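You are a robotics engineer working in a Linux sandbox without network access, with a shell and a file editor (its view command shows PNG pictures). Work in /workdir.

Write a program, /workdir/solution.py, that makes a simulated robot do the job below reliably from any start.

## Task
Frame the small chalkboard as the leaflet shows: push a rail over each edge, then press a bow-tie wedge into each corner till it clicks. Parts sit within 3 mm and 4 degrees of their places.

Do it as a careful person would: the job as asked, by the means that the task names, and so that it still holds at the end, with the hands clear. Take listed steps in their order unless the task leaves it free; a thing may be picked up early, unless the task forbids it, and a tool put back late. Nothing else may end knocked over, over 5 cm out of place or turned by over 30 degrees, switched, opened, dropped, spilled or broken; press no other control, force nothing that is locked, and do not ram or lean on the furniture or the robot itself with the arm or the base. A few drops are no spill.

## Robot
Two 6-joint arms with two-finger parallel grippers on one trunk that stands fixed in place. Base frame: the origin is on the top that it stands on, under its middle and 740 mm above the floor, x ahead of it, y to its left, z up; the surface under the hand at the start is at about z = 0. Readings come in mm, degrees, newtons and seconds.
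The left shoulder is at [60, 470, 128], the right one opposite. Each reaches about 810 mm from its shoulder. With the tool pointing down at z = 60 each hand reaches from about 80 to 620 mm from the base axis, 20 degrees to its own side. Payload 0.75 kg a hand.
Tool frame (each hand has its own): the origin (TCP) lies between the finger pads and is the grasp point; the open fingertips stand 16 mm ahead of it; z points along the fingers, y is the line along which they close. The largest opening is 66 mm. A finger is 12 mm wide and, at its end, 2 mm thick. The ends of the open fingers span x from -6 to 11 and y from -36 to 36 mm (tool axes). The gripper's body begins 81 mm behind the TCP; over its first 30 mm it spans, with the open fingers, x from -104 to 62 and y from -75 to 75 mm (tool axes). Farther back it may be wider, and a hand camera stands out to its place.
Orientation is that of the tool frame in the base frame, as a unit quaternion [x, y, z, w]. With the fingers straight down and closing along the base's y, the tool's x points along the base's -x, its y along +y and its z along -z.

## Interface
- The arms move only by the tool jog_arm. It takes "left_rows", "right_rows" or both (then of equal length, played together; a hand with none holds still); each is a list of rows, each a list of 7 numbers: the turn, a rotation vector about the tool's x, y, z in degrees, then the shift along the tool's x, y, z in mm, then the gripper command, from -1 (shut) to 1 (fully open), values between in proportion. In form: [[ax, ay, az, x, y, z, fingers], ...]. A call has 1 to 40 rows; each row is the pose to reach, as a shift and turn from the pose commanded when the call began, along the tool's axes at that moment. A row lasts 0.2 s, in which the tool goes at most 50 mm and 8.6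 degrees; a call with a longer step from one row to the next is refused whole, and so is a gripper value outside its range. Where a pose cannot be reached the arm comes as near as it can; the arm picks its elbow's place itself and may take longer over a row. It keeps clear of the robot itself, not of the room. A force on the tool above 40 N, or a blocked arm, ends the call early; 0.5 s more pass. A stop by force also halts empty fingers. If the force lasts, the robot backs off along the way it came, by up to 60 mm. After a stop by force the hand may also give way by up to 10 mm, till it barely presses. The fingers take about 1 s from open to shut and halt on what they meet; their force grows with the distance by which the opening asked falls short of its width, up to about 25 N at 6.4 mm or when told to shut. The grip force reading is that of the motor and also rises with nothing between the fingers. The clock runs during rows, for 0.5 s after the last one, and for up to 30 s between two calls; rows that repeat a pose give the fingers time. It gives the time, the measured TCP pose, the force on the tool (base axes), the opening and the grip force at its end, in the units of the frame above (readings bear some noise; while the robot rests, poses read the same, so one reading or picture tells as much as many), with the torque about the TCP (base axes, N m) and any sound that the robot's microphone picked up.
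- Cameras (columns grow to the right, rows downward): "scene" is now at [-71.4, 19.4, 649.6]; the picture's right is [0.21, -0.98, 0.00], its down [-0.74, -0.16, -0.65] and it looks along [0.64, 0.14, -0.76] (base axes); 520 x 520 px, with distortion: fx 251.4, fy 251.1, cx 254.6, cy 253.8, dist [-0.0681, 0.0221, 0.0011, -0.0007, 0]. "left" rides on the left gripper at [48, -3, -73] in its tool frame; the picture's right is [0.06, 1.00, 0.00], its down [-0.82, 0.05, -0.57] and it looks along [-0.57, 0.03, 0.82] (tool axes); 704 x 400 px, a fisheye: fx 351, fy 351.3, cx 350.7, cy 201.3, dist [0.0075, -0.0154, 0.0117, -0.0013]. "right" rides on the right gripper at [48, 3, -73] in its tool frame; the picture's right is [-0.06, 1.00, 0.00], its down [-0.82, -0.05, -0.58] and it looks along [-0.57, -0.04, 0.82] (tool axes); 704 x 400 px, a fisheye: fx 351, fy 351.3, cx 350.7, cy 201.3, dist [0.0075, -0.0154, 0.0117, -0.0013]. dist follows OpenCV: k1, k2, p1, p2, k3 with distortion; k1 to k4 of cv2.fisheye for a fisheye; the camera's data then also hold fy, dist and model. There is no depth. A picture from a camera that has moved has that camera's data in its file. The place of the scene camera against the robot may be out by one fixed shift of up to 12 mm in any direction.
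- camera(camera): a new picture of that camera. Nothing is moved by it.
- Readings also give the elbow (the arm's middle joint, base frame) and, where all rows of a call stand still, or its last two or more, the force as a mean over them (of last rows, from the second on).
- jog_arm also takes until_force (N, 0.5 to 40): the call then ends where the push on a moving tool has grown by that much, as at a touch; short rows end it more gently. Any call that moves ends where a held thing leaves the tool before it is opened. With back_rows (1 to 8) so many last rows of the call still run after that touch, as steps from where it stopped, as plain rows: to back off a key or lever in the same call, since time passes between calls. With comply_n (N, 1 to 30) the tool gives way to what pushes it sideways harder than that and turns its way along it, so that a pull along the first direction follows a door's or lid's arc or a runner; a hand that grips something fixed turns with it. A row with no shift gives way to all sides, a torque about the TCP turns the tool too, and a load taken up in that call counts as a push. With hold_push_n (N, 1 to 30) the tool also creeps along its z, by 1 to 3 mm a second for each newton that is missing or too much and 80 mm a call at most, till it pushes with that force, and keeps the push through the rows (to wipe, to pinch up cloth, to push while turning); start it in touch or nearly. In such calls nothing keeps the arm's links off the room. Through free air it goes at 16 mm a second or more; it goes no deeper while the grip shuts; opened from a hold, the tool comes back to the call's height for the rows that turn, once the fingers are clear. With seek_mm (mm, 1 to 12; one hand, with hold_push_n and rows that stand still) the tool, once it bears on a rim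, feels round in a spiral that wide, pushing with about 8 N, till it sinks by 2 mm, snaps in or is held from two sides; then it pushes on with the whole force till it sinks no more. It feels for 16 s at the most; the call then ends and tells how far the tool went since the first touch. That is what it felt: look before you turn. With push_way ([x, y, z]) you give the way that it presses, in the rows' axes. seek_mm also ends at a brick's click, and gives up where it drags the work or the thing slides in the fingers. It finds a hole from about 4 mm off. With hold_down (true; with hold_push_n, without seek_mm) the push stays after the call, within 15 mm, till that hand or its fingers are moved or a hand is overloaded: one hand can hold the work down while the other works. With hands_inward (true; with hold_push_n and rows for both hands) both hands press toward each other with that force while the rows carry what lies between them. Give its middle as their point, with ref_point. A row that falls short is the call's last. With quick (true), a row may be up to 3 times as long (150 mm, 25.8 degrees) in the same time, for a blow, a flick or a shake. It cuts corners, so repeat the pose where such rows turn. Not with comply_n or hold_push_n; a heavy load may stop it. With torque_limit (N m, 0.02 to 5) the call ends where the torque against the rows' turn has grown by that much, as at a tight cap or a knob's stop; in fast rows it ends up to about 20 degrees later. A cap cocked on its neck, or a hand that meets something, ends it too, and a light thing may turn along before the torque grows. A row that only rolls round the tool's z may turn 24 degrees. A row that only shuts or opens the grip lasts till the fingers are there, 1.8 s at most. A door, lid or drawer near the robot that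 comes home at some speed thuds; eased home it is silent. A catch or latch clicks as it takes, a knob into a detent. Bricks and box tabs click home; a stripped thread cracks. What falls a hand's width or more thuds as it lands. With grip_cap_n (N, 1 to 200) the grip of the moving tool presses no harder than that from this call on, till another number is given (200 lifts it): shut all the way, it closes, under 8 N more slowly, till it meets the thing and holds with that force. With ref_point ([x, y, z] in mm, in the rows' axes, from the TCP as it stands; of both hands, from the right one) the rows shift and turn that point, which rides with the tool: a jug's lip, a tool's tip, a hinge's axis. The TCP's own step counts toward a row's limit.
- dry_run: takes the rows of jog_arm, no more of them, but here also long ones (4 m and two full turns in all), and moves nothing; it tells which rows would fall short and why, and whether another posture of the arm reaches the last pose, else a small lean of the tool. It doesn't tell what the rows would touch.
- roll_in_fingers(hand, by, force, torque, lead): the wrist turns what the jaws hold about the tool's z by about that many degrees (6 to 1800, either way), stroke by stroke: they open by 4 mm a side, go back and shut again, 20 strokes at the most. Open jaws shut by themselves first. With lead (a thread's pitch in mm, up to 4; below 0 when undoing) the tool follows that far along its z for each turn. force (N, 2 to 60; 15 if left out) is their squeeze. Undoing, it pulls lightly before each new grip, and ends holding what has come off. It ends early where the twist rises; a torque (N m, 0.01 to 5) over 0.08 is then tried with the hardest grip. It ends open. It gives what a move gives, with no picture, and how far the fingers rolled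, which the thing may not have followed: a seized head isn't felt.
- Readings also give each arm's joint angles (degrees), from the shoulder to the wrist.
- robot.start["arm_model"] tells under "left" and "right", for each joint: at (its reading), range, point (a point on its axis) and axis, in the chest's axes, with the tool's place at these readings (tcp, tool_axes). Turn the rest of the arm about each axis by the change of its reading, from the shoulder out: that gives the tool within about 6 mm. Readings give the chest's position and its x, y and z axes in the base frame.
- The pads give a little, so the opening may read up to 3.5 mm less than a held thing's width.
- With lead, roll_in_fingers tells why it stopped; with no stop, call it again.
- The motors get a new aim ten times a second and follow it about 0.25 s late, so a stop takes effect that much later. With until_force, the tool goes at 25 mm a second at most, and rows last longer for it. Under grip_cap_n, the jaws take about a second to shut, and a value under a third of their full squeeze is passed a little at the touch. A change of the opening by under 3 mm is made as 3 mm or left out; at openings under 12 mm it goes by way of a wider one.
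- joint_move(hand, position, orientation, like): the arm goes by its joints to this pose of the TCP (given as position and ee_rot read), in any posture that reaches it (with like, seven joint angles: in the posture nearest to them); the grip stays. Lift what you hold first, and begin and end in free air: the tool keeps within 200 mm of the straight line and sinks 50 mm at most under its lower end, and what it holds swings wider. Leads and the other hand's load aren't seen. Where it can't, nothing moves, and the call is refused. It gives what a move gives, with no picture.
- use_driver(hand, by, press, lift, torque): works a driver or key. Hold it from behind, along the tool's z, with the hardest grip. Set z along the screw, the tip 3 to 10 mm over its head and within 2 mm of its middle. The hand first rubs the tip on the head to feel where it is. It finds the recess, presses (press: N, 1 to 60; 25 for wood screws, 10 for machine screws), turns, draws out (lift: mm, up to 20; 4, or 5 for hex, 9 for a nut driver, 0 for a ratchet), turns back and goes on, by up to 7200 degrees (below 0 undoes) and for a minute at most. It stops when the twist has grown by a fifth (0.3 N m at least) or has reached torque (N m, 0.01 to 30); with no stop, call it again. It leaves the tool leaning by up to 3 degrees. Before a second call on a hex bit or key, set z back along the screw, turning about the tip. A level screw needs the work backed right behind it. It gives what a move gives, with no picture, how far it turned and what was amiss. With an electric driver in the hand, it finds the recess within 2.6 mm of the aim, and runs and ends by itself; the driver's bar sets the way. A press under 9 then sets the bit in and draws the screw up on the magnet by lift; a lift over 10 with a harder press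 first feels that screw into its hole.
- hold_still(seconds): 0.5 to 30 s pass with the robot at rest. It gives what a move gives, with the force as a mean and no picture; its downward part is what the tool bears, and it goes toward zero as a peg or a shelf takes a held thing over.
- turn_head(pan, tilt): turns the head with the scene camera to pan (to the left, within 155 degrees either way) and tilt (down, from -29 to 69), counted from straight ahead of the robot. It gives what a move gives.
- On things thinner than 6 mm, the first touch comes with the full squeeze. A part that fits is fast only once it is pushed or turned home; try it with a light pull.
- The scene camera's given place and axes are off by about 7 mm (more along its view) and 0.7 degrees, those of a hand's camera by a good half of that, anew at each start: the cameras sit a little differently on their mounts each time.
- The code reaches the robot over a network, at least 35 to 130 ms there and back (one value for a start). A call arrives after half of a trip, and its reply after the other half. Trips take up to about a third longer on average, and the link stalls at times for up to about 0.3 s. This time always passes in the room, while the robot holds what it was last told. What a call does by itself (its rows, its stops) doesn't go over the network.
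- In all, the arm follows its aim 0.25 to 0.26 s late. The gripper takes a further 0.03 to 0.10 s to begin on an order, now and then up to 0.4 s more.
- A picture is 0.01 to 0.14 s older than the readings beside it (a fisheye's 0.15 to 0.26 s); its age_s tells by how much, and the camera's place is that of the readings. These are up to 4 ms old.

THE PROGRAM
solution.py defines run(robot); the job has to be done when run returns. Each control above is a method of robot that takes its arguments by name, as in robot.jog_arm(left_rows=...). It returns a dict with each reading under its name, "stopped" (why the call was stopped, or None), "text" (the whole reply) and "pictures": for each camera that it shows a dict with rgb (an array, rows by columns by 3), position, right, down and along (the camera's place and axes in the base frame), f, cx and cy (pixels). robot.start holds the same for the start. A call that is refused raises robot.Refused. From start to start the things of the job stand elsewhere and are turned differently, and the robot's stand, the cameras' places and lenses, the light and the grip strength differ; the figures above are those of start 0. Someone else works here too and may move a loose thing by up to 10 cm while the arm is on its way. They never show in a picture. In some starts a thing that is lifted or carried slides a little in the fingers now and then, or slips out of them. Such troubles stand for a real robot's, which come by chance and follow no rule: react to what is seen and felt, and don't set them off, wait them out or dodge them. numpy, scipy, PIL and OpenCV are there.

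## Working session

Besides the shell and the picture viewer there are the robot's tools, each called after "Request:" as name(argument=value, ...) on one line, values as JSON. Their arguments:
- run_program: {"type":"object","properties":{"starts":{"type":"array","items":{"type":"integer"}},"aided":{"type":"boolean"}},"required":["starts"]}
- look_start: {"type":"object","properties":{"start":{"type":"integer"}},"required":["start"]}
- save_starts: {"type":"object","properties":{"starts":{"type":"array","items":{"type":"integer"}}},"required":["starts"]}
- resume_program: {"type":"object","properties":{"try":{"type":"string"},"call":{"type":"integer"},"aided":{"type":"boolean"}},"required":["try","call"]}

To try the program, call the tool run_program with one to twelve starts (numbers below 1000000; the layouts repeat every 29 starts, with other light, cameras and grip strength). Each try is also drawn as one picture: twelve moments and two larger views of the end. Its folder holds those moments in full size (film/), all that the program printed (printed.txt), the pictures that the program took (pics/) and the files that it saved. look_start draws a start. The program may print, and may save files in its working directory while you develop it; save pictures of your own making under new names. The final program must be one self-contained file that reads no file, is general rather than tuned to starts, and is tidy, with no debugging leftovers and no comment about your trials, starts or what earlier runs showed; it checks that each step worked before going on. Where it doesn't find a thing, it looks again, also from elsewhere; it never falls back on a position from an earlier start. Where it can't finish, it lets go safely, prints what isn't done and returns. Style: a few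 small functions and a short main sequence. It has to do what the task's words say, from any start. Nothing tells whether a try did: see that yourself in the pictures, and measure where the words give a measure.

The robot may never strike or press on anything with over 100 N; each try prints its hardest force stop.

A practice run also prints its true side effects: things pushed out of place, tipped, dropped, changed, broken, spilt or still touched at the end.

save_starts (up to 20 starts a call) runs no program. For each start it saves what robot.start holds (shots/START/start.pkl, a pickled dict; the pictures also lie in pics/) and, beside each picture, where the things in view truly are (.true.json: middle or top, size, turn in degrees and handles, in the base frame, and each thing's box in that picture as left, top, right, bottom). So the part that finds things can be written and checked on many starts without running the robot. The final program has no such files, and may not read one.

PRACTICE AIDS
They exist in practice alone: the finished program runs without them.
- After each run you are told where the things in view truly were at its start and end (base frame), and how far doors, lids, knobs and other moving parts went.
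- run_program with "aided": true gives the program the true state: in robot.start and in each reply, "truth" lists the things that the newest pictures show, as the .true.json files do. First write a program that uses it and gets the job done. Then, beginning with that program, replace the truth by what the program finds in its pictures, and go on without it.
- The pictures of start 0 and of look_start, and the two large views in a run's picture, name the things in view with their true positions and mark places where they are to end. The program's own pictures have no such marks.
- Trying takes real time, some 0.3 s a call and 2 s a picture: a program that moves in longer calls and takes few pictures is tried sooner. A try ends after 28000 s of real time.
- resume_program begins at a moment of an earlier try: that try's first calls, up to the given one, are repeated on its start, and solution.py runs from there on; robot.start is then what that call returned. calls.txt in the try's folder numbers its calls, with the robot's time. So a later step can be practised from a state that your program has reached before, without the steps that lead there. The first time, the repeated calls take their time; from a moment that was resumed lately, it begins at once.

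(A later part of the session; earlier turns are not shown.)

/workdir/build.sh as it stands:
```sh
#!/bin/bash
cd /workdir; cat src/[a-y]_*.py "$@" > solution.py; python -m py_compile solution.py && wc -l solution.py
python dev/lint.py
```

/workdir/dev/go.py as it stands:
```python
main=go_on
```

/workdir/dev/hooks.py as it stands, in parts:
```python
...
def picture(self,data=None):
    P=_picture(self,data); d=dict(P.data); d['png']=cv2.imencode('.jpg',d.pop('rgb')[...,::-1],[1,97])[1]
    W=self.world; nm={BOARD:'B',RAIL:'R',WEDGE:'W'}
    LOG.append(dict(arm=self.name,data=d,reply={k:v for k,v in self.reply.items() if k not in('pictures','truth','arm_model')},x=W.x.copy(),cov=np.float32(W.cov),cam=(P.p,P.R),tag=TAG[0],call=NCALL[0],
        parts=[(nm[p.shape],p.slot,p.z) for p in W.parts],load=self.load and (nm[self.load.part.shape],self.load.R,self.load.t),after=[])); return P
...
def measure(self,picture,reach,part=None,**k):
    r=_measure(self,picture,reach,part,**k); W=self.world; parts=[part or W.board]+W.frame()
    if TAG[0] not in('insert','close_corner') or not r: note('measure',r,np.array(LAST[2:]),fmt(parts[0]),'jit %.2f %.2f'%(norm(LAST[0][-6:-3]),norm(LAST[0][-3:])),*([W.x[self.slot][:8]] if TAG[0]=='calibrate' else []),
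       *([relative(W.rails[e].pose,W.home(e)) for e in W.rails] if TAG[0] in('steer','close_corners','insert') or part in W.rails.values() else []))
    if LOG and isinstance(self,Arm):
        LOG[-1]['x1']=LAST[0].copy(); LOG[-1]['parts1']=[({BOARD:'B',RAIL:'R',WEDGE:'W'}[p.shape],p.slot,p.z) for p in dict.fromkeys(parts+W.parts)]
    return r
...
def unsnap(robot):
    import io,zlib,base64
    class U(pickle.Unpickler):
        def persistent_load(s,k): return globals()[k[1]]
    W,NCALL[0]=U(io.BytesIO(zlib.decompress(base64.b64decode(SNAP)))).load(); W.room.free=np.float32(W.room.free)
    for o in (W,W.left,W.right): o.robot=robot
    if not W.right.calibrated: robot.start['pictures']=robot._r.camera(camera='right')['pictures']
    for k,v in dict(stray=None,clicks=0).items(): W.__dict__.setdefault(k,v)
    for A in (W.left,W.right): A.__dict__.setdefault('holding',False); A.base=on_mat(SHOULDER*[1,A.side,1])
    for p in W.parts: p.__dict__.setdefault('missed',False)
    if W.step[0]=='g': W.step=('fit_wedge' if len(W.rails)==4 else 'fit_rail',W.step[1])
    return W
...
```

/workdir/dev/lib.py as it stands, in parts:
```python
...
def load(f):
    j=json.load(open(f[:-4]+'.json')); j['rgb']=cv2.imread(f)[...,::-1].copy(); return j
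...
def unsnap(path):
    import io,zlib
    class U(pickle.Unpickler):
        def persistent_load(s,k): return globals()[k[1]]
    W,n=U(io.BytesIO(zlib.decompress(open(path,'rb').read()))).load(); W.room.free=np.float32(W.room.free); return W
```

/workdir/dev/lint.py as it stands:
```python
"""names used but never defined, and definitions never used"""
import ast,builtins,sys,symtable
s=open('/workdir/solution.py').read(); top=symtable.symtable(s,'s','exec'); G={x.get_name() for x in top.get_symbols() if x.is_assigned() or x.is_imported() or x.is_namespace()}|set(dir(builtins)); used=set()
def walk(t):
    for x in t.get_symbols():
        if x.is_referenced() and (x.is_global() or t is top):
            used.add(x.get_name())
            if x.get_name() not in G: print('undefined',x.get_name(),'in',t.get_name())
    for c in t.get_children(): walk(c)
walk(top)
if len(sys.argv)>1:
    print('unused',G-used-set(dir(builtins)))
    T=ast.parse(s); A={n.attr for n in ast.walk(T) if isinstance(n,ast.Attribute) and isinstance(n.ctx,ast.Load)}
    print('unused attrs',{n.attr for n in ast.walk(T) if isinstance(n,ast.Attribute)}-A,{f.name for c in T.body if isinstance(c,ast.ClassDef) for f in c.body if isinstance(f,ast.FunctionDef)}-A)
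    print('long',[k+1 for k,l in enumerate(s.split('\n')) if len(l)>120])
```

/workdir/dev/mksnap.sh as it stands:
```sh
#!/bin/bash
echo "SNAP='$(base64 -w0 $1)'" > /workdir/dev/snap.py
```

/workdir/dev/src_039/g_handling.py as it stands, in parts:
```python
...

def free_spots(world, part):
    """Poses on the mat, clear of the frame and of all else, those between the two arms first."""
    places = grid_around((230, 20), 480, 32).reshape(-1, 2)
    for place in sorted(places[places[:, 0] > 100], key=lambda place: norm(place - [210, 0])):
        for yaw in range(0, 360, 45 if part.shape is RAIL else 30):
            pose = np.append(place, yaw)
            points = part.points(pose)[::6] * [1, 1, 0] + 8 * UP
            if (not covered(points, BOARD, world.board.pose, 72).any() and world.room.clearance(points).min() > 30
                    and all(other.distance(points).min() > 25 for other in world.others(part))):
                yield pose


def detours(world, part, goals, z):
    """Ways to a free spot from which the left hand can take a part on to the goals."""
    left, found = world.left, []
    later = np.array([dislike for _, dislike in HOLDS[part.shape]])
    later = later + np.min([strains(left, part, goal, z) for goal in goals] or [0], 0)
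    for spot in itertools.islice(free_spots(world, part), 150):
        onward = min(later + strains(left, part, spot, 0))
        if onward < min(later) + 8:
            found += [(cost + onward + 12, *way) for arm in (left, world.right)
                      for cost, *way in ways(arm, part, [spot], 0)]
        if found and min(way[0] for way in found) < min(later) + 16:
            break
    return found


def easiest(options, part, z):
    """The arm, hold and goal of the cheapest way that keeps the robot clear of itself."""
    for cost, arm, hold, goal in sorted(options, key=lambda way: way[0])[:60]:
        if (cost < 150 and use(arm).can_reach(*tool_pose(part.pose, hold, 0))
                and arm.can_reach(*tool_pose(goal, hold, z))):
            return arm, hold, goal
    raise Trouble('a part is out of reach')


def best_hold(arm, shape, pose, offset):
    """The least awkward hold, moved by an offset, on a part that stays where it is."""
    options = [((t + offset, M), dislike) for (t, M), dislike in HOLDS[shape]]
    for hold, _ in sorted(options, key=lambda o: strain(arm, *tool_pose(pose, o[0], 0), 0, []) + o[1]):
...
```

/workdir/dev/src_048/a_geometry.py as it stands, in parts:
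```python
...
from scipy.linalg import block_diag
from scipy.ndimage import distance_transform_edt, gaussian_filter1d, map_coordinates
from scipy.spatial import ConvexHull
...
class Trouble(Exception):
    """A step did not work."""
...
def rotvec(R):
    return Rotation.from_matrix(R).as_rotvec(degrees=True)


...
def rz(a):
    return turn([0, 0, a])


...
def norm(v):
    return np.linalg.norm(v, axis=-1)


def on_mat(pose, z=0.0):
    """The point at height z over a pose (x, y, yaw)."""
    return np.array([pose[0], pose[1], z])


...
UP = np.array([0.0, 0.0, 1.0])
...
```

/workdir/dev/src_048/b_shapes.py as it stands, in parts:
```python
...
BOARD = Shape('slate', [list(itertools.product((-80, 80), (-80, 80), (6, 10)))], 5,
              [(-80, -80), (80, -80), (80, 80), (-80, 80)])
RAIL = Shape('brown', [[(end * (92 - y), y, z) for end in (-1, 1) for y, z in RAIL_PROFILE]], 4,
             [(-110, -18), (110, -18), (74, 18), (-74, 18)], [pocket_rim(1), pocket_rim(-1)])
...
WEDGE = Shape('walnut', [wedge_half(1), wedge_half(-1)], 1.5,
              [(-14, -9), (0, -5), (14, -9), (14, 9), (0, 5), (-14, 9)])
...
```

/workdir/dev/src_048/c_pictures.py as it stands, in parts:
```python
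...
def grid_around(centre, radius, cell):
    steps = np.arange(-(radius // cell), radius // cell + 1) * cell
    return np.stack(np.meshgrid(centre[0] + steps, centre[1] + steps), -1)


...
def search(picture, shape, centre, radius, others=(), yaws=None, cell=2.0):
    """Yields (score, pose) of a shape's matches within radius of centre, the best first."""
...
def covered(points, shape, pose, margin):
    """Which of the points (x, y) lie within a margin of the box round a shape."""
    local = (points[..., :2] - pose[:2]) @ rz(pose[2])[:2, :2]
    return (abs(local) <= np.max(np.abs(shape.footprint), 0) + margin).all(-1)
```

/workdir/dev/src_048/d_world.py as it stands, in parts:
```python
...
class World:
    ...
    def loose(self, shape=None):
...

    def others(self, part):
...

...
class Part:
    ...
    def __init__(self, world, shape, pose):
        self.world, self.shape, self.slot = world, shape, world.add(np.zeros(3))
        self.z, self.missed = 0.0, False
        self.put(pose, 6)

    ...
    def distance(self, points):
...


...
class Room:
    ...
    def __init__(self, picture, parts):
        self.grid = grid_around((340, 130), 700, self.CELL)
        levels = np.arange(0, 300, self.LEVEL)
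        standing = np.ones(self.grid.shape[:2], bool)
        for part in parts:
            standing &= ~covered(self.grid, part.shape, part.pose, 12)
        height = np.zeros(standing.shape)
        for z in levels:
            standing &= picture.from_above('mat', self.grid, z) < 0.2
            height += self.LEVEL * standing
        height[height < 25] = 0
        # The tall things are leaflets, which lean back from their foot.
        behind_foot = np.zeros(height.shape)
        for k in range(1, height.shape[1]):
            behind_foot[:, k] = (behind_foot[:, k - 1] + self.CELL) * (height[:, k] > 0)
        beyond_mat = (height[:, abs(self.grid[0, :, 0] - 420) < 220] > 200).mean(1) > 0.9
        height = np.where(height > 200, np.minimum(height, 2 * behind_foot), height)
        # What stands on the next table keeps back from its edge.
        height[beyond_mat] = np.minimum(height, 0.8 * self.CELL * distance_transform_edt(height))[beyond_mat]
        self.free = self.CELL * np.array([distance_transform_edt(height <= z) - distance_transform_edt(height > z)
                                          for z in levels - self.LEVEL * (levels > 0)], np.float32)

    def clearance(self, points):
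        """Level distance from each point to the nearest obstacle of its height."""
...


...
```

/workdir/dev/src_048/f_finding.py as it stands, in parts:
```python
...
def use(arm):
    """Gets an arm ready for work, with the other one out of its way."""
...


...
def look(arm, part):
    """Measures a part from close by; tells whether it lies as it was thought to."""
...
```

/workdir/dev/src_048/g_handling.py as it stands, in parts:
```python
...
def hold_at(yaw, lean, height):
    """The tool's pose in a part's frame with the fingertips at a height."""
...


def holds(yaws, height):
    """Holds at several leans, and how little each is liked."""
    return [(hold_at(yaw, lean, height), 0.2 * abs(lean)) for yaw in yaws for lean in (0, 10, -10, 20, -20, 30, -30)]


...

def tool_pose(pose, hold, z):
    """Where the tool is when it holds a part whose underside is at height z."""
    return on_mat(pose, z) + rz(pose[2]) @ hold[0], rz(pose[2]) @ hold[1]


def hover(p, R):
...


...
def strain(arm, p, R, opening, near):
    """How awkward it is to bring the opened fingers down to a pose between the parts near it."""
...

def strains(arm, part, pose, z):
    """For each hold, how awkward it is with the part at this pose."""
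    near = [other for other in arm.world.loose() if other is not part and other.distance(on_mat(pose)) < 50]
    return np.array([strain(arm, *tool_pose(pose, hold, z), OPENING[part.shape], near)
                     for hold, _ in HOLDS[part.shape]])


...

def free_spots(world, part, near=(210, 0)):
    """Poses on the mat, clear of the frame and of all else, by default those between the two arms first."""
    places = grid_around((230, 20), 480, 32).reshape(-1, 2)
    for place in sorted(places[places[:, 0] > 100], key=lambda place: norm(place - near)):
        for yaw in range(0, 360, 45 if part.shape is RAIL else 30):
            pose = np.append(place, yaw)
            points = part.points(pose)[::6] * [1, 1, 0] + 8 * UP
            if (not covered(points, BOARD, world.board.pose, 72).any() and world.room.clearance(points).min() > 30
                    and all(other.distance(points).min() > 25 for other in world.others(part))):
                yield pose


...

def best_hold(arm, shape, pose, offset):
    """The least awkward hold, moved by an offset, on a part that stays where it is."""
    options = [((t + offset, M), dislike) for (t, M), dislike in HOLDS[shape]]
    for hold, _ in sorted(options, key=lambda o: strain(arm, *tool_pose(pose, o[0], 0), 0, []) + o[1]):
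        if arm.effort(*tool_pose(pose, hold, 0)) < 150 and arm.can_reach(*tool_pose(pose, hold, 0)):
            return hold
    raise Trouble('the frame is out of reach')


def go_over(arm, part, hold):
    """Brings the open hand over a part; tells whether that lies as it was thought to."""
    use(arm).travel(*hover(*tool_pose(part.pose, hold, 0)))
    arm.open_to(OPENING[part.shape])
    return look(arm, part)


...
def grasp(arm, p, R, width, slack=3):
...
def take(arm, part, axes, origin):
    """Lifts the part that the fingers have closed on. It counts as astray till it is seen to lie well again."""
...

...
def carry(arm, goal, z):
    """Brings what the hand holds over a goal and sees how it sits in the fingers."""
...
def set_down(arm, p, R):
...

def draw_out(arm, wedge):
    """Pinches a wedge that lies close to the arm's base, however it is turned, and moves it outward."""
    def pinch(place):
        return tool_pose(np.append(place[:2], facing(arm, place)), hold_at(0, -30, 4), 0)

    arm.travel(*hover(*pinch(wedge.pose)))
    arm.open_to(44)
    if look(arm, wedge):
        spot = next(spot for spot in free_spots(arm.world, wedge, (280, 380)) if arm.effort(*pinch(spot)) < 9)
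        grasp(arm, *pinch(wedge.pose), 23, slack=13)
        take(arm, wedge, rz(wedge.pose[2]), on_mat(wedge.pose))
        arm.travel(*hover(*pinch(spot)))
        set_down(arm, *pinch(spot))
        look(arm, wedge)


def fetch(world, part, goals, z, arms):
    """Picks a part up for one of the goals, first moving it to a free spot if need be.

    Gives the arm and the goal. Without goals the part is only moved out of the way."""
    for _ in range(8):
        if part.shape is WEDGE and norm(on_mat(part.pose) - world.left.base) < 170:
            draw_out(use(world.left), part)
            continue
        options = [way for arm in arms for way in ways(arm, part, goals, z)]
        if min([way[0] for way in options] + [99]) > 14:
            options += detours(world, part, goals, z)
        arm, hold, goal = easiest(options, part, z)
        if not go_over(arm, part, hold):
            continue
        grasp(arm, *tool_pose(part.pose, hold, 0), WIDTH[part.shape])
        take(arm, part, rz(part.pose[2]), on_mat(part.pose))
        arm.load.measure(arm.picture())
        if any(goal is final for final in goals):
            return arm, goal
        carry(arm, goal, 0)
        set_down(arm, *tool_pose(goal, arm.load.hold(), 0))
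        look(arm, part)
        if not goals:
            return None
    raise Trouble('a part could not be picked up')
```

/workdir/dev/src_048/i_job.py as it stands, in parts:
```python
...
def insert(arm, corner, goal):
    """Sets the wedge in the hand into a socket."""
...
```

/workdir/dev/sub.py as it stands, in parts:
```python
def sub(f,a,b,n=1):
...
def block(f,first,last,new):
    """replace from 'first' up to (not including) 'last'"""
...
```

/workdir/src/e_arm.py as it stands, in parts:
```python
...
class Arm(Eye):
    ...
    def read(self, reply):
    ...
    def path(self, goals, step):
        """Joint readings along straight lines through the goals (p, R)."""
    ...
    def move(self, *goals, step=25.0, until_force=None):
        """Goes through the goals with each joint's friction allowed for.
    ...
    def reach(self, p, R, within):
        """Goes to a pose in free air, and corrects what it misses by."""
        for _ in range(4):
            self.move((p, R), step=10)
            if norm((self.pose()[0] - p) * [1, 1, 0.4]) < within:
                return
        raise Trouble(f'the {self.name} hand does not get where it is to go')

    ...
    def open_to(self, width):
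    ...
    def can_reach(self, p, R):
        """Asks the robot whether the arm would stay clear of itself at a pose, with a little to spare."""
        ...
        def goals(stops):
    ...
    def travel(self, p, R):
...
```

```bash
cd /workdir; cat > /tmp/e.py <<'E'
import sys; sys.path.insert(0,'dev')
from sub import *
sub('src/a_geometry.py','gaussian_filter1d, map_coordinates','gaussian_filter1d, map_coordinates, maximum_filter')
sub('src/d_world.py','''        height[height < 25] = 0
''','''        # Low things may be open at their edge, so they count as high as what is right behind it.
        low = (height > 25) & (height <= 200)
        height = np.where(low, maximum_filter(height * low, 13), height * (height > 200))
''')
sub('src/d_world.py','self.z, self.missed = 0.0, False','self.z, self.missed, self.tried = 0.0, False, []')
block('src/g_handling.py','def holds(yaws','def tool_pose','''def holds(yaws, height, dislike=0):
    """Holds at several leans, and how little each is liked."""
    return [(hold_at(yaw, lean, height), dislike + 0.2 * abs(lean))
            for yaw in yaws for lean in (0, 10, -10, 20, -20, 30, -30)]


HOLDS = {RAIL: holds((0, 180), 5), WEDGE: holds((90, 270), 4)}
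PINCHES = holds((0, 180), 4, 3) + holds((45, 135, 225, 315), 4, 6)
WIDTH = {RAIL: 36, WEDGE: 28}
OPENING = {RAIL: 43, WEDGE: 38}


''')
block('src/g_handling.py','def strains(','def free_spots','''def strain_at(arm, part, pose, hold, z):
    near = [other for other in arm.world.loose() if other is not part and other.distance(on_mat(pose)) < 50]
    return strain(arm, *tool_pose(pose, hold, z), OPENING[part.shape], near)


def picks(arms, part, choice):
    """(cost, arm, hold) of each way to pick a part up, best first. Holds like one that has failed cost more."""
    options = [(dislike + strain_at(arm, part, part.pose, hold, 0)
                + 15 * sum(norm(rotvec(hold[1] @ axes.T)) < 25 for axes in part.tried), arm, hold)
               for arm in arms for hold, dislike in choice]
    return sorted((option for option in options if option[0] < 150), key=lambda option: option[0])


def ways(starts, part, goals, z):
    """(cost, arm, hold, goal) of each way to take a part from one of those picks to a goal at height z."""
    return [(cost + strain_at(arm, part, goal, hold, z), arm, hold, goal)
            for cost, arm, hold in starts for goal in goals]


''')
block('src/g_handling.py','def free_spots','def best_hold','''def free_spots(world, part):
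    """Poses on the mat, clear of the frame and of all else: first those before the left arm, or between the two."""
    places = grid_around((230, 20), 480, 32).reshape(-1, 2)
    wanted = (280, 380) if part.pose[1] > 330 else (210, 0)
    for place in sorted(places[places[:, 0] > 100], key=lambda place: norm(place - wanted)):
        for yaw in range(0, 360, 45 if part.shape is RAIL else 30):
            pose = np.append(place, yaw)
            points = part.points(pose)[::6] * [1, 1, 0] + 8 * UP
            if (not covered(points, BOARD, world.board.pose, 72).any() and world.room.clearance(points).min() > 30
                    and all(other.distance(points).min() > 25 for other in world.others(part))):
                yield pose


def detours(world, part, goals, z):
    """Ways to a free spot from which the left hand can take a part on to the goals."""
    left, choice, found = world.left, HOLDS[part.shape], []
    starts = picks([left, world.right], part, choice + PINCHES * (part.shape is WEDGE))[:24]
    later = [dislike + min([strain_at(left, part, goal, hold, z) for goal in goals] or [0]) for hold, dislike in choice]
    for spot in itertools.islice(free_spots(world, part), 150 * bool(starts)):
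        onward = min(cost + strain_at(left, part, spot, hold, 0) for cost, (hold, _) in zip(later, choice))
        if onward < min(later) + 8:
            found += [(cost + onward + 12, *way) for cost, *way in ways(starts, part, [spot], 0)]
        if found and min(way[0] for way in found) < starts[0][0] + min(later) + 14:
            break
    return found


def easiest(options, part, z, limit):
    """The arm, hold and goal of the cheapest way that keeps the robot clear of itself, or None."""
    refused = []
    for cost, arm, hold, goal in sorted(options, key=lambda way: way[0]):
        if cost < limit and (arm, id(hold)) not in refused:
            if not use(arm).can_reach(*tool_pose(part.pose, hold, 0)):
                refused.append((arm, id(hold)))
            elif arm.can_reach(*tool_pose(goal, hold, z)):
                return arm, hold, goal


''')
block('src/g_handling.py','def draw_out',None,'''def fetch(world, part, goals, z, arms):
    """Picks a part up for one of the goals, first moving it to a free spot if need be.

    Gives the arm and the goal. Without goals the part is only moved out of the way."""
    for _ in range(8):
        direct = ways(picks(arms, part, HOLDS[part.shape]), part, goals, z)
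        way = easiest(direct, part, z, 14) or easiest(direct + detours(world, part, goals, z), part, z, 150)
        if not way:
            raise Trouble('a part is out of reach')
        arm, hold, goal = way
        # A wedge may turn between fingers that do not take it by its ends.
        pinched = any(hold is pinch for pinch, _ in PINCHES)
        if not go_over(arm, part, hold, 6 * pinched):
            continue
        part.tried.append(hold[1])
        grasp(arm, *tool_pose(part.pose, hold, 0), *((23, 13) if pinched else (WIDTH[part.shape], 3)))
        part.tried = []
        take(arm, part, rz(part.pose[2]), on_mat(part.pose))
        if not pinched:
            arm.load.measure(arm.picture())
        if any(goal is final for final in goals):
            return arm, goal
        if pinched:
            arm.travel(*hover(*tool_pose(goal, hold, 0)))
        else:
            carry(arm, goal, 0)
        set_down(arm, *tool_pose(goal, arm.load.hold(), 0))
        look(arm, part)
        if not goals:
            return None
    raise Trouble('a part could not be picked up')


''')
sub('src/g_handling.py','def go_over(arm, part, hold):','def go_over(arm, part, hold, wider=0):')
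sub('src/g_handling.py','    arm.open_to(OPENING[part.shape])\n    return look','    arm.open_to(OPENING[part.shape] + wider)\n    return look')
sub('dev/hooks.py',"for p in W.parts: p.__dict__.setdefault('missed',False)","for p in W.parts: p.__dict__.setdefault('missed',False); p.__dict__.setdefault('tried',[])")
sub('dev/lib.py',"W.room.free=np.float32(W.room.free); return W","W.room.free=np.float32(W.room.free); [p.__dict__.setdefault('tried',[]) for p in W.parts]; return W")
E
python /tmp/e.py; ./build.sh; python dev/lint.py 1
python - <<'E'
import glob,re,numpy as np
ms=[]
for f in glob.glob('/workdir/runs/04[3-8]*/trace.txt'):
    L=open(f).read().split('\n')
    for a,b in zip(L,L[1:]):
        if re.search(r' (grasp|set_down) ',a) and '!!' not in a:
            m=re.search(r'move True z \S+ miss \[([^\]]*)\]',b)
            if m: ms.append((np.linalg.norm(np.array(m.group(1).split(),float)),f[14:26],b[:110]))
ms.sort(reverse=True); print(len(ms)); [print(m) for m in ms[:16]]
E
```

```text
1572 solution.py
unused {'run', 'RAIL_PROFILE'}
unused attrs set() {'__init__'}
long []
302
(np.float64(12.871604406599824), '048_start21/', '530        . move True z 40.0 miss [ 3.47  2.82 12.07] [ 0.17 -1.93 -0.87] F [ 3.1  3.8 15.5]')
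(np.float64(12.42216164763605), '048_start21/', '606        . move True z 40.0 miss [ 2.98  2.44 11.81] [ 0.16 -1.7  -0.72] F [ 2.2  4.3 13.1]')
(np.float64(12.221350170909922), '048_start21/', '625        . move True z 40.0 miss [ 2.53 -0.63 11.94] [ 0.2  -1.69 -0.45] F [-0.6  0.3 19.4]')
(np.float64(11.976414321490385), '048_start21/', '549        . move True z 40.0 miss [ 3.82 -0.14 11.35] [-0.15 -1.74 -0.95] F [-0.2  0.6 18.3]')
(np.float64(9.69243003585788), '048_start21/', '568        . move True z 41.9 miss [2.62 0.98 9.28] [ 0.54 -1.2   0.32] F [ 0.9  1.6 15.8]')
(np.float64(9.426351362006406), '048_start21/', '492        . move True z 41.9 miss [1.19 0.76 9.32] [ 0.28 -0.78 -0.28] F [-3.6  0.2 19.1]')
(np.float64(9.0017942655895), '048_start21/', '511        . move True z 41.9 miss [0.93 0.65 8.93] [ 0.05 -0.8   0.09] F [-4.7 -0.9 18.6]')
(np.float64(7.416501870828322), '048_start28/', '156        . move True z 50.4 miss [ 1.7  -1.41  7.08] [-0.29 -0.37  0.01] F [ 2.3 -3.2  2. ]')
(np.float64(6.937506756753467), '048_start21/', '587        . move True z 43.2 miss [1.88 0.95 6.61] [ 0.26 -0.9   0.02] F [-4.4  0.7 16.4]')
(np.float64(5.8926140209587805), '048_start21/', '163          . move True z 42.9 miss [ 2.12  0.98 -5.41] [ 0.24 -0.32  0.02] F [ 0.1 -2.1 -0.1]')
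(np.float64(5.800767190639528), '043_start11/', '168        . move True z 48.6 miss [-1.93  0.74 -5.42] [ 0.03  0.59 -0.04] F [ 3.8 -2.9 -1.9]')
(np.float64(4.951504821768833), '043_start6/t', '104          . move True z 43.2 miss [-0.91  1.78  4.53] [ 0.37  0.14 -0.03] F [-0.6  0.   0.1]')
(np.float64(4.807639753558912), '043_start13/', '106          . move True z 42.8 miss [0.75 2.78 3.85] [ 0.43 -0.16  0.22] F [1.6 2.6 0.2]')
(np.float64(3.977147218798922), '043_start12/', ' 95        . move True z 48.9 miss [-0.06  0.46  3.95] [ 0.08 -0.32  0.02] F [-3.8 -6.6 -2.7]')
(np.float64(3.942651392147168), '043_start13/', ' 53        . move True z 50.4 miss [ 0.55 -1.12  3.74] [-0.37 -0.27 -0.07] F [ 0.3 -1.9  0.5]')
(np.float64(3.9156480945049186), '043_start11/', ' 55          . move True z 42.9 miss [ 0.23 -0.55  3.87] [-0.23 -0.02  0.2 ] F [-0.5 -0.7  1.5]')
```

```bash
cd /workdir; cat > /tmp/e.py <<'E'
import sys; sys.path.insert(0,'dev')
from sub import *
sub('src/e_arm.py','''        """Goes to a pose in free air, and corrects what it misses by."""
        for _ in range(4):
            self.move((p, R), step=10)
            if norm((self.pose()[0] - p) * [1, 1, 0.4]) < within:
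                return
''','''        """Goes to a pose in free air, and corrects what it misses by unless it has come down on something."""
        for _ in range(4):
            self.move((p, R), step=10)
            miss = self.pose()[0] - p
            if norm(miss * [1, 1, 0.4]) < within:
                return
            if self.reply['stopped'] or miss[2] > 5 and self.force[2] > 12:
                break
''')
E
python /tmp/e.py; dev/mksnap.sh runs/048_start21/479.snap; ./build.sh dev/hooks.py dev/snap.py dev/go.py >/dev/null
```

```text
(no output)
```

Request:
resume_program(try="048_start21", call=479)

```text
start 21: the program ran to its end; ended at 1039 s after 97 calls; force stops 0; side effects: none; picture: runs/053_start21/film.png
truly, at the start (base frame, mm): grooved frame rail middle [322.0, 368.0, 11.0], turned 33.0 degrees; grooved frame rail middle [339.0, -78.0, 11.0], turned 1.0 degrees; grooved frame rail middle [310.0, -130.0, 11.0], turned 0.0 degrees; grooved frame rail middle [345.0, -9.0, 11.0], turned -171.0 degrees; bow-tie wedge middle [154.0, 371.0, 7.0], turned 44.0 degrees; bow-tie wedge middle [349.0, 482.0, 7.0], turned -175.0 degrees; bow-tie wedge middle [253.0, -214.0, 7.0], turned 136.0 degrees; bow-tie wedge middle [317.0, -273.0, 7.0], turned -124.0 degrees; small lettered chalkboard middle [310.0, 125.0, 8.0], turned -90.0 degrees; frame leaflet middle [569.0, 125.0, 133.0], turned -90.0 degrees; pumpkin rib middle [315.0, -349.0, 67.0], turned 90.0 degrees; pumpkin rib middle [250.0, -349.0, 67.0], turned 90.0 degrees; pumpkin rib middle [380.0, -349.0, 67.0], turned 90.0 degrees
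truly, at the end (base frame, mm): grooved frame rail middle [308.0, 220.0, 11.0], turned -180.0 degrees; grooved frame rail middle [402.0, 128.0, 11.0], turned 91.0 degrees; grooved frame rail middle [217.0, 127.0, 11.0], turned -89.0 degrees; grooved frame rail middle [311.0, 35.0, 11.0], turned 1.0 degrees; bow-tie wedge middle [401.0, 38.0, 20.0], turned 0.0 degrees; bow-tie wedge middle [221.0, 37.0, 20.0], turned 91.0 degrees; bow-tie wedge middle [399.0, 218.0, 20.0], turned -89.0 degrees; bow-tie wedge middle [218.0, 217.0, 20.0], turned 1.0 degrees; pumpkin rib middle [250.0, -349.0, 67.0], turned 90.0 degrees; pumpkin rib middle [315.0, -349.0, 67.0], turned 90.0 degrees; pumpkin rib middle [380.0, -349.0, 67.0], turned 90.0 degrees; slotted oak stand middle [315.0, -535.0, 64.0], turned -90.0 degrees; lantern roof middle [235.0, 672.0, 34.0], turned -88.0 degrees; grooved corner post middle [260.0, 800.0, 70.0], turned 0.0 degrees; grooved corner post middle [330.0, 800.0, 70.0], turned 90.0 degrees; carrying ring middle [100.0, 730.0, 24.0], turned -60.0 degrees
The chalkboard is framed.
cpu 3.234577578 calls 576 pics 7
```

```bash
cd /workdir; cut -c1-200 runs/053_start21/trace.txt | head -50; dev/mksnap.sh runs/048_start16/453.snap; ./build.sh dev/hooks.py dev/snap.py dev/go.py >/dev/null
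```

```text
479  SNAP 479
479  fit_wedge  180
479    close_corner  180
483         gaps [2.03 1.57 1.55] [-1.74  0.66 -0.55] [-1.04 -0.88  0.63] [-1.74 -0.37 -1.63] share 1.00
483    survey 
486      board 0.52 [6. 3.] -1.1
486     -> B[312.33 128.09   1.12] R[220.43 125.8  -87.6 ] R[313.66  35.59   0.85] R[405.1  129.75  91.4 ] R[ 309.53  220.55 -179.23] W[223.14  38.19 -43.63] W[404.07  39.52  45.89] W[400.32 219.98 13
486    fetch  W[ 318. -274.   96.] ([ 219.11  216.57 -133.41] [219.11 216.57  46.59]) 16 (left)
486      easiest () W[ 318. -274.   96.] 16 14
486       -> None 0.0s
486      detours  W[ 318. -274.   96.] ([ 219.11  216.57 -133.41] [219.11 216.57  46.59]) 16
486       -> <16> 0.0s
486      easiest <16> W[ 318. -274.   96.] 16 150
488       -> (right [ 8.85  0.   21.16]y0l-20s0 [198 -44  30]) 0.0s
490      look right W[ 318. -274.   96.]
491        measure True [0.89 0.86] W[ 321.24 -273.04  101.78] jit 0.05 0.00
491       -> True 0.2s
491      grasp right [ 319.43 -264.37   21.16] y102l-20s0 23 13
492        . move True z 41.2 miss [-0.65 -0.68  0.08] [ 0.16  0.1  -0.06] F [-0.1 -0.7 -1.6]
493        . move True z 21.2 miss [ 0.78 -0.06  0.99] [-0.13 -0.09  0.01] F [0.7 0.7 3.1]
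497      set_down right [205.7  -40.29  22.04] y30l-20s-0
498        . move True z 49.0 miss [-0.09 -0.23 -3.31] [-0.29 -0.07  0.24] F [-0.4 -1.1 -2.1]
499        . move True z 21.0 miss [-0.04  1.17  1.95] [ 0.07 -0.22 -0.05] F [1.6 1.5 1.4]
499        release right
501      look right W[198.05 -42.8   29.95]
502        measure True [0.91 0.79] W[198.21 -42.84  29.58] jit 0.06 0.01
502       -> True 0.2s
502      easiest <18> W[198.21 -42.84  29.58] 16 14
505       -> (left [ 0.   4.  21.9]y90l0s0 [ 219.11  216.57 -133.41]) 0.0s
508      look left W[198.21 -42.84  29.58]
509        measure True [0.95 0.89] W[198.47 -42.84  29.73] jit 0.16 0.05
509       -> True 0.2s
509      grasp left [196.48 -39.36  21.9 ] y120l0s0 28 3
510        . move True z 41.9 miss [ 1.54  0.65 -0.6 ] [ 0.32 -0.53 -0.04] F [-0.7  3.4 -0.7]
511        . move True z 21.9 miss [0.36 0.17 0.04] [-0.12 -0.17  0.11] F [ 0.5 -1.8  1.9]
515      load [0.85 0.5 ] [-0.73  0.03  2.62  0.   -0.39 -0.02] w 26.9
515    insert left 180 [ 219.11  216.57 -133.41]
515      carry left [ 219.11  216.57 -133.41] 22
518        load [0.89 0.85] [-0.1  -0.13  0.19 -0.02 -0.49 -0.01] w 26.9
518         gaps [-1.11 -0.06  0.99] [-1.11 -1.41 -0.49] [-1.32 -0.66  0.46] [-1.56 -0.45 -0.96] share 1.00
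519      . move True z 54.7 miss [-0.96  0.19 -0.55] [-0.01 -0.01  0.31] F [ 0.7 -0.9 -0.9]
519      sink left [ 4.03 -0.13 22.82] [219.03 216.24  20.6 ]
525        . lined up 6 [-0.2 0.2 32.3]
529        . lined up 3 [0.1 0.5 31.4]
531        . lined up 1 [-0.0 -0.1 30.3]
535        . lined up 3 [0.2 0.2 28.1]
538        . lined up 1 [0.1 0.6 27.0]
549        . bow [-0.4 0.6 27.2] F0 [-0.2 0.3 26.8] F2 [0.3 -0.4 25.5] F0 [0.2 -0.1 24.5] F2 [0.3 -0.2 23.3] F1 [0.2 -0.1 22.4] F1 [-0.1 -0.2 21.4] F2 [-0.1 -0.0 21.0] F2 [-0.1 -0.2 20.1] F3 [-0.1 -0.
550       -> 3.44 0.1s
550      release left 13
```

Request:
resume_program(try="048_start16", call=453)

```text
start 16: the program ran to its end; ended at 1263 s after 264 calls; force stops 0; side effects: none; picture: runs/054_start16/film.png
truly, at the start (base frame, mm): grooved frame rail middle [360.0, 380.0, 11.0], turned 180.0 degrees; grooved frame rail middle [323.0, -18.0, 11.0], turned 174.0 degrees; grooved frame rail middle [381.0, -121.0, 11.0], turned -10.0 degrees; grooved frame rail middle [380.0, 288.0, 11.0], turned -21.0 degrees; bow-tie wedge middle [203.0, 447.0, 7.0], turned 95.0 degrees; bow-tie wedge middle [424.0, 476.0, 7.0], turned -82.0 degrees; bow-tie wedge middle [296.0, -222.0, 7.0], turned -122.0 degrees; bow-tie wedge middle [566.0, -127.0, 7.0], turned -173.0 degrees; small lettered chalkboard middle [360.0, 125.0, 8.0], turned -90.0 degrees; pumpkin rib middle [300.0, -349.0, 67.0], turned 90.0 degrees; pumpkin rib middle [365.0, -349.0, 67.0], turned 90.0 degrees; pumpkin rib middle [430.0, -349.0, 67.0], turned 90.0 degrees; frame leaflet middle [611.0, 119.0, 133.0], turned -89.0 degrees
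truly, at the end (base frame, mm): grooved frame rail middle [363.0, 223.0, 11.0], turned 180.0 degrees; grooved frame rail middle [270.0, 132.0, 11.0], turned -91.0 degrees; grooved frame rail middle [361.0, 39.0, 11.0], turned 0.0 degrees; grooved frame rail middle [454.0, 131.0, 11.0], turned 89.0 degrees; bow-tie wedge middle [271.0, 42.0, 20.0], turned -91.0 degrees; bow-tie wedge middle [451.0, 41.0, 20.0], turned 179.0 degrees; bow-tie wedge middle [273.0, 222.0, 20.0], turned 0.0 degrees; bow-tie wedge middle [453.0, 221.0, 20.0], turned -91.0 degrees; pumpkin rib middle [300.0, -349.0, 67.0], turned 90.0 degrees; pumpkin rib middle [365.0, -349.0, 67.0], turned 90.0 degrees; pumpkin rib middle [430.0, -349.0, 67.0], turned 90.0 degrees; slotted oak stand middle [365.0, -535.0, 64.0], turned -90.0 degrees; lantern roof middle [285.0, 672.0, 34.0], turned -88.0 degrees; carrying ring middle [150.0, 730.0, 24.0], turned -60.0 degrees; grooved corner post middle [310.0, 800.0, 70.0], turned 0.0 degrees; grooved corner post middle [380.0, 800.0, 70.0], turned 90.0 degrees
The chalkboard is framed.
cpu 6.972488098 calls 717 pics 24
```

```bash
cd /workdir; cut -c1-200 runs/054_start16/trace.txt | head -36; python dev/sum.py 54; python dev/sum.py 53
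```

```text
453  SNAP 453
453  fit_wedge  90
453    close_corner  90
457         gaps [ 1.66 -1.12 -0.35] [ 0.29 -0.38  0.74] [ 0.13 -0.79 -0.23] [-1.99 -2.18 -0.15] share 1.00
457    survey 
460      board 0.53 [6. 3.] 1.1
460     -> B[365.46 128.75  -1.09] R[273.75 127.76 -91.02] R[363.76  36.67  -0.67] R[457.51 127.62  88.6 ] R[367.29 220.83 178.83] W[273.55  38.92 -46.4 ] W[452.68  36.82  43.79] W[ 300. -226.   96.] 
460    fetch  W[ 570. -133.   48.] ([457.47 217.32 133.72] [457.47 217.32 313.72]) 16 (left)
460      easiest () W[ 570. -133.   48.] 16 14
460       -> None 0.0s
460      detours  W[ 570. -133.   48.] ([457.47 217.32 133.72] [457.47 217.32 313.72]) 16
460       -> <24> 0.0s
460      easiest <24> W[ 570. -133.   48.] 16 150
462       -> (right [-10.91   0.    20.  ]y180l-30s0 [198 -44  30]) 0.0s
464      look right W[ 570. -133.   48.]
465        measure True [0.92 0.67] W[ 567.73 -132.67   52.19] jit 0.13 0.08
465       -> True 0.2s
465      grasp right [ 561.04 -141.29   20.  ] y-128l-30s0 23 13
466        . move True z 40.0 miss [-0.72  0.44  2.36] [ 0.06 -0.22  0.04] F [-3.2 -3.  -0.7]
467        . move True z 20.0 miss [-0.17 -0.38  1.36] [ 0.23 -0.   -0.25] F [1.8 0.  2.1]
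472      set_down right [187.67 -50.13  20.09] y-150l-30s-0
473        . move True z 47.1 miss [ 2.19 -1.7  -0.38] [-0.22 -0.21 -0.08] F [-0.5  1.3  0.7]
474        . move True z 47.1 miss [ 1.2  -0.96 -0.18] [-0.13 -0.07 -0.04] F [-0.2 -0.1 -0.9]
475        . move True z 19.1 miss [ 0.68 -0.2   1.08] [ 0.02 -0.43 -0.19] F [0.4 1.2 2.5]
475        release right
477      look right W[198.85 -44.22  29.81]
478        measure True [0.72 0.69] W[197.03 -44.53  30.78] jit 0.08 0.02
478       -> True 0.2s
478      easiest <20> W[197.03 -44.53  30.78] 16 14
481       -> (left [ 0.   4.  21.9]y90l0s0 [457.47 217.32 133.72]) 0.0s
483      look left W[197.03 -44.53  30.78]
484        measure True [0.93 0.78] W[196.87 -43.56  30.71] jit 0.12 0.04
484       -> True 0.2s
484      grasp left [194.83 -40.12  21.9 ] y121l0s0 28 3
485        . move True z 41.9 miss [ 0.61  1.18 -0.53] [ 0.43 -0.32 -0.22] F [-1.6  4.4 -1.2]
486        . move True z 21.9 miss [0.35 0.91 0.25] [ 0.26 -0.33  0.01] F [ 0.3 -2.2  1.6]
== 054_start16 The chalkboard is framed. | cpu 6.972488098 calls 717 pics 24
  453 w90: (0.1 -0.8) det R slid2 (-0.0 -0.7) sink0.8sss (0.0 -0.8) sink0.9ss (-0.1 -0.4) sink1.9 snapF10 
  598 w180: (-1.5 -1.4) ste (-0.7 -0.1) det R slid2 (-0.7 -0.1) sink1.8ssss snapF20
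== 053_start21 The chalkboard is framed. | cpu 3.234577578 calls 576 pics 7
  479 w180: (-1.7 -0.4) det R slid3 (-1.6 -0.5) sink3.4s snapF20
```

```bash
cd /workdir; ./build.sh dev/hooks.py >/dev/null
```

```text
(no output)
```

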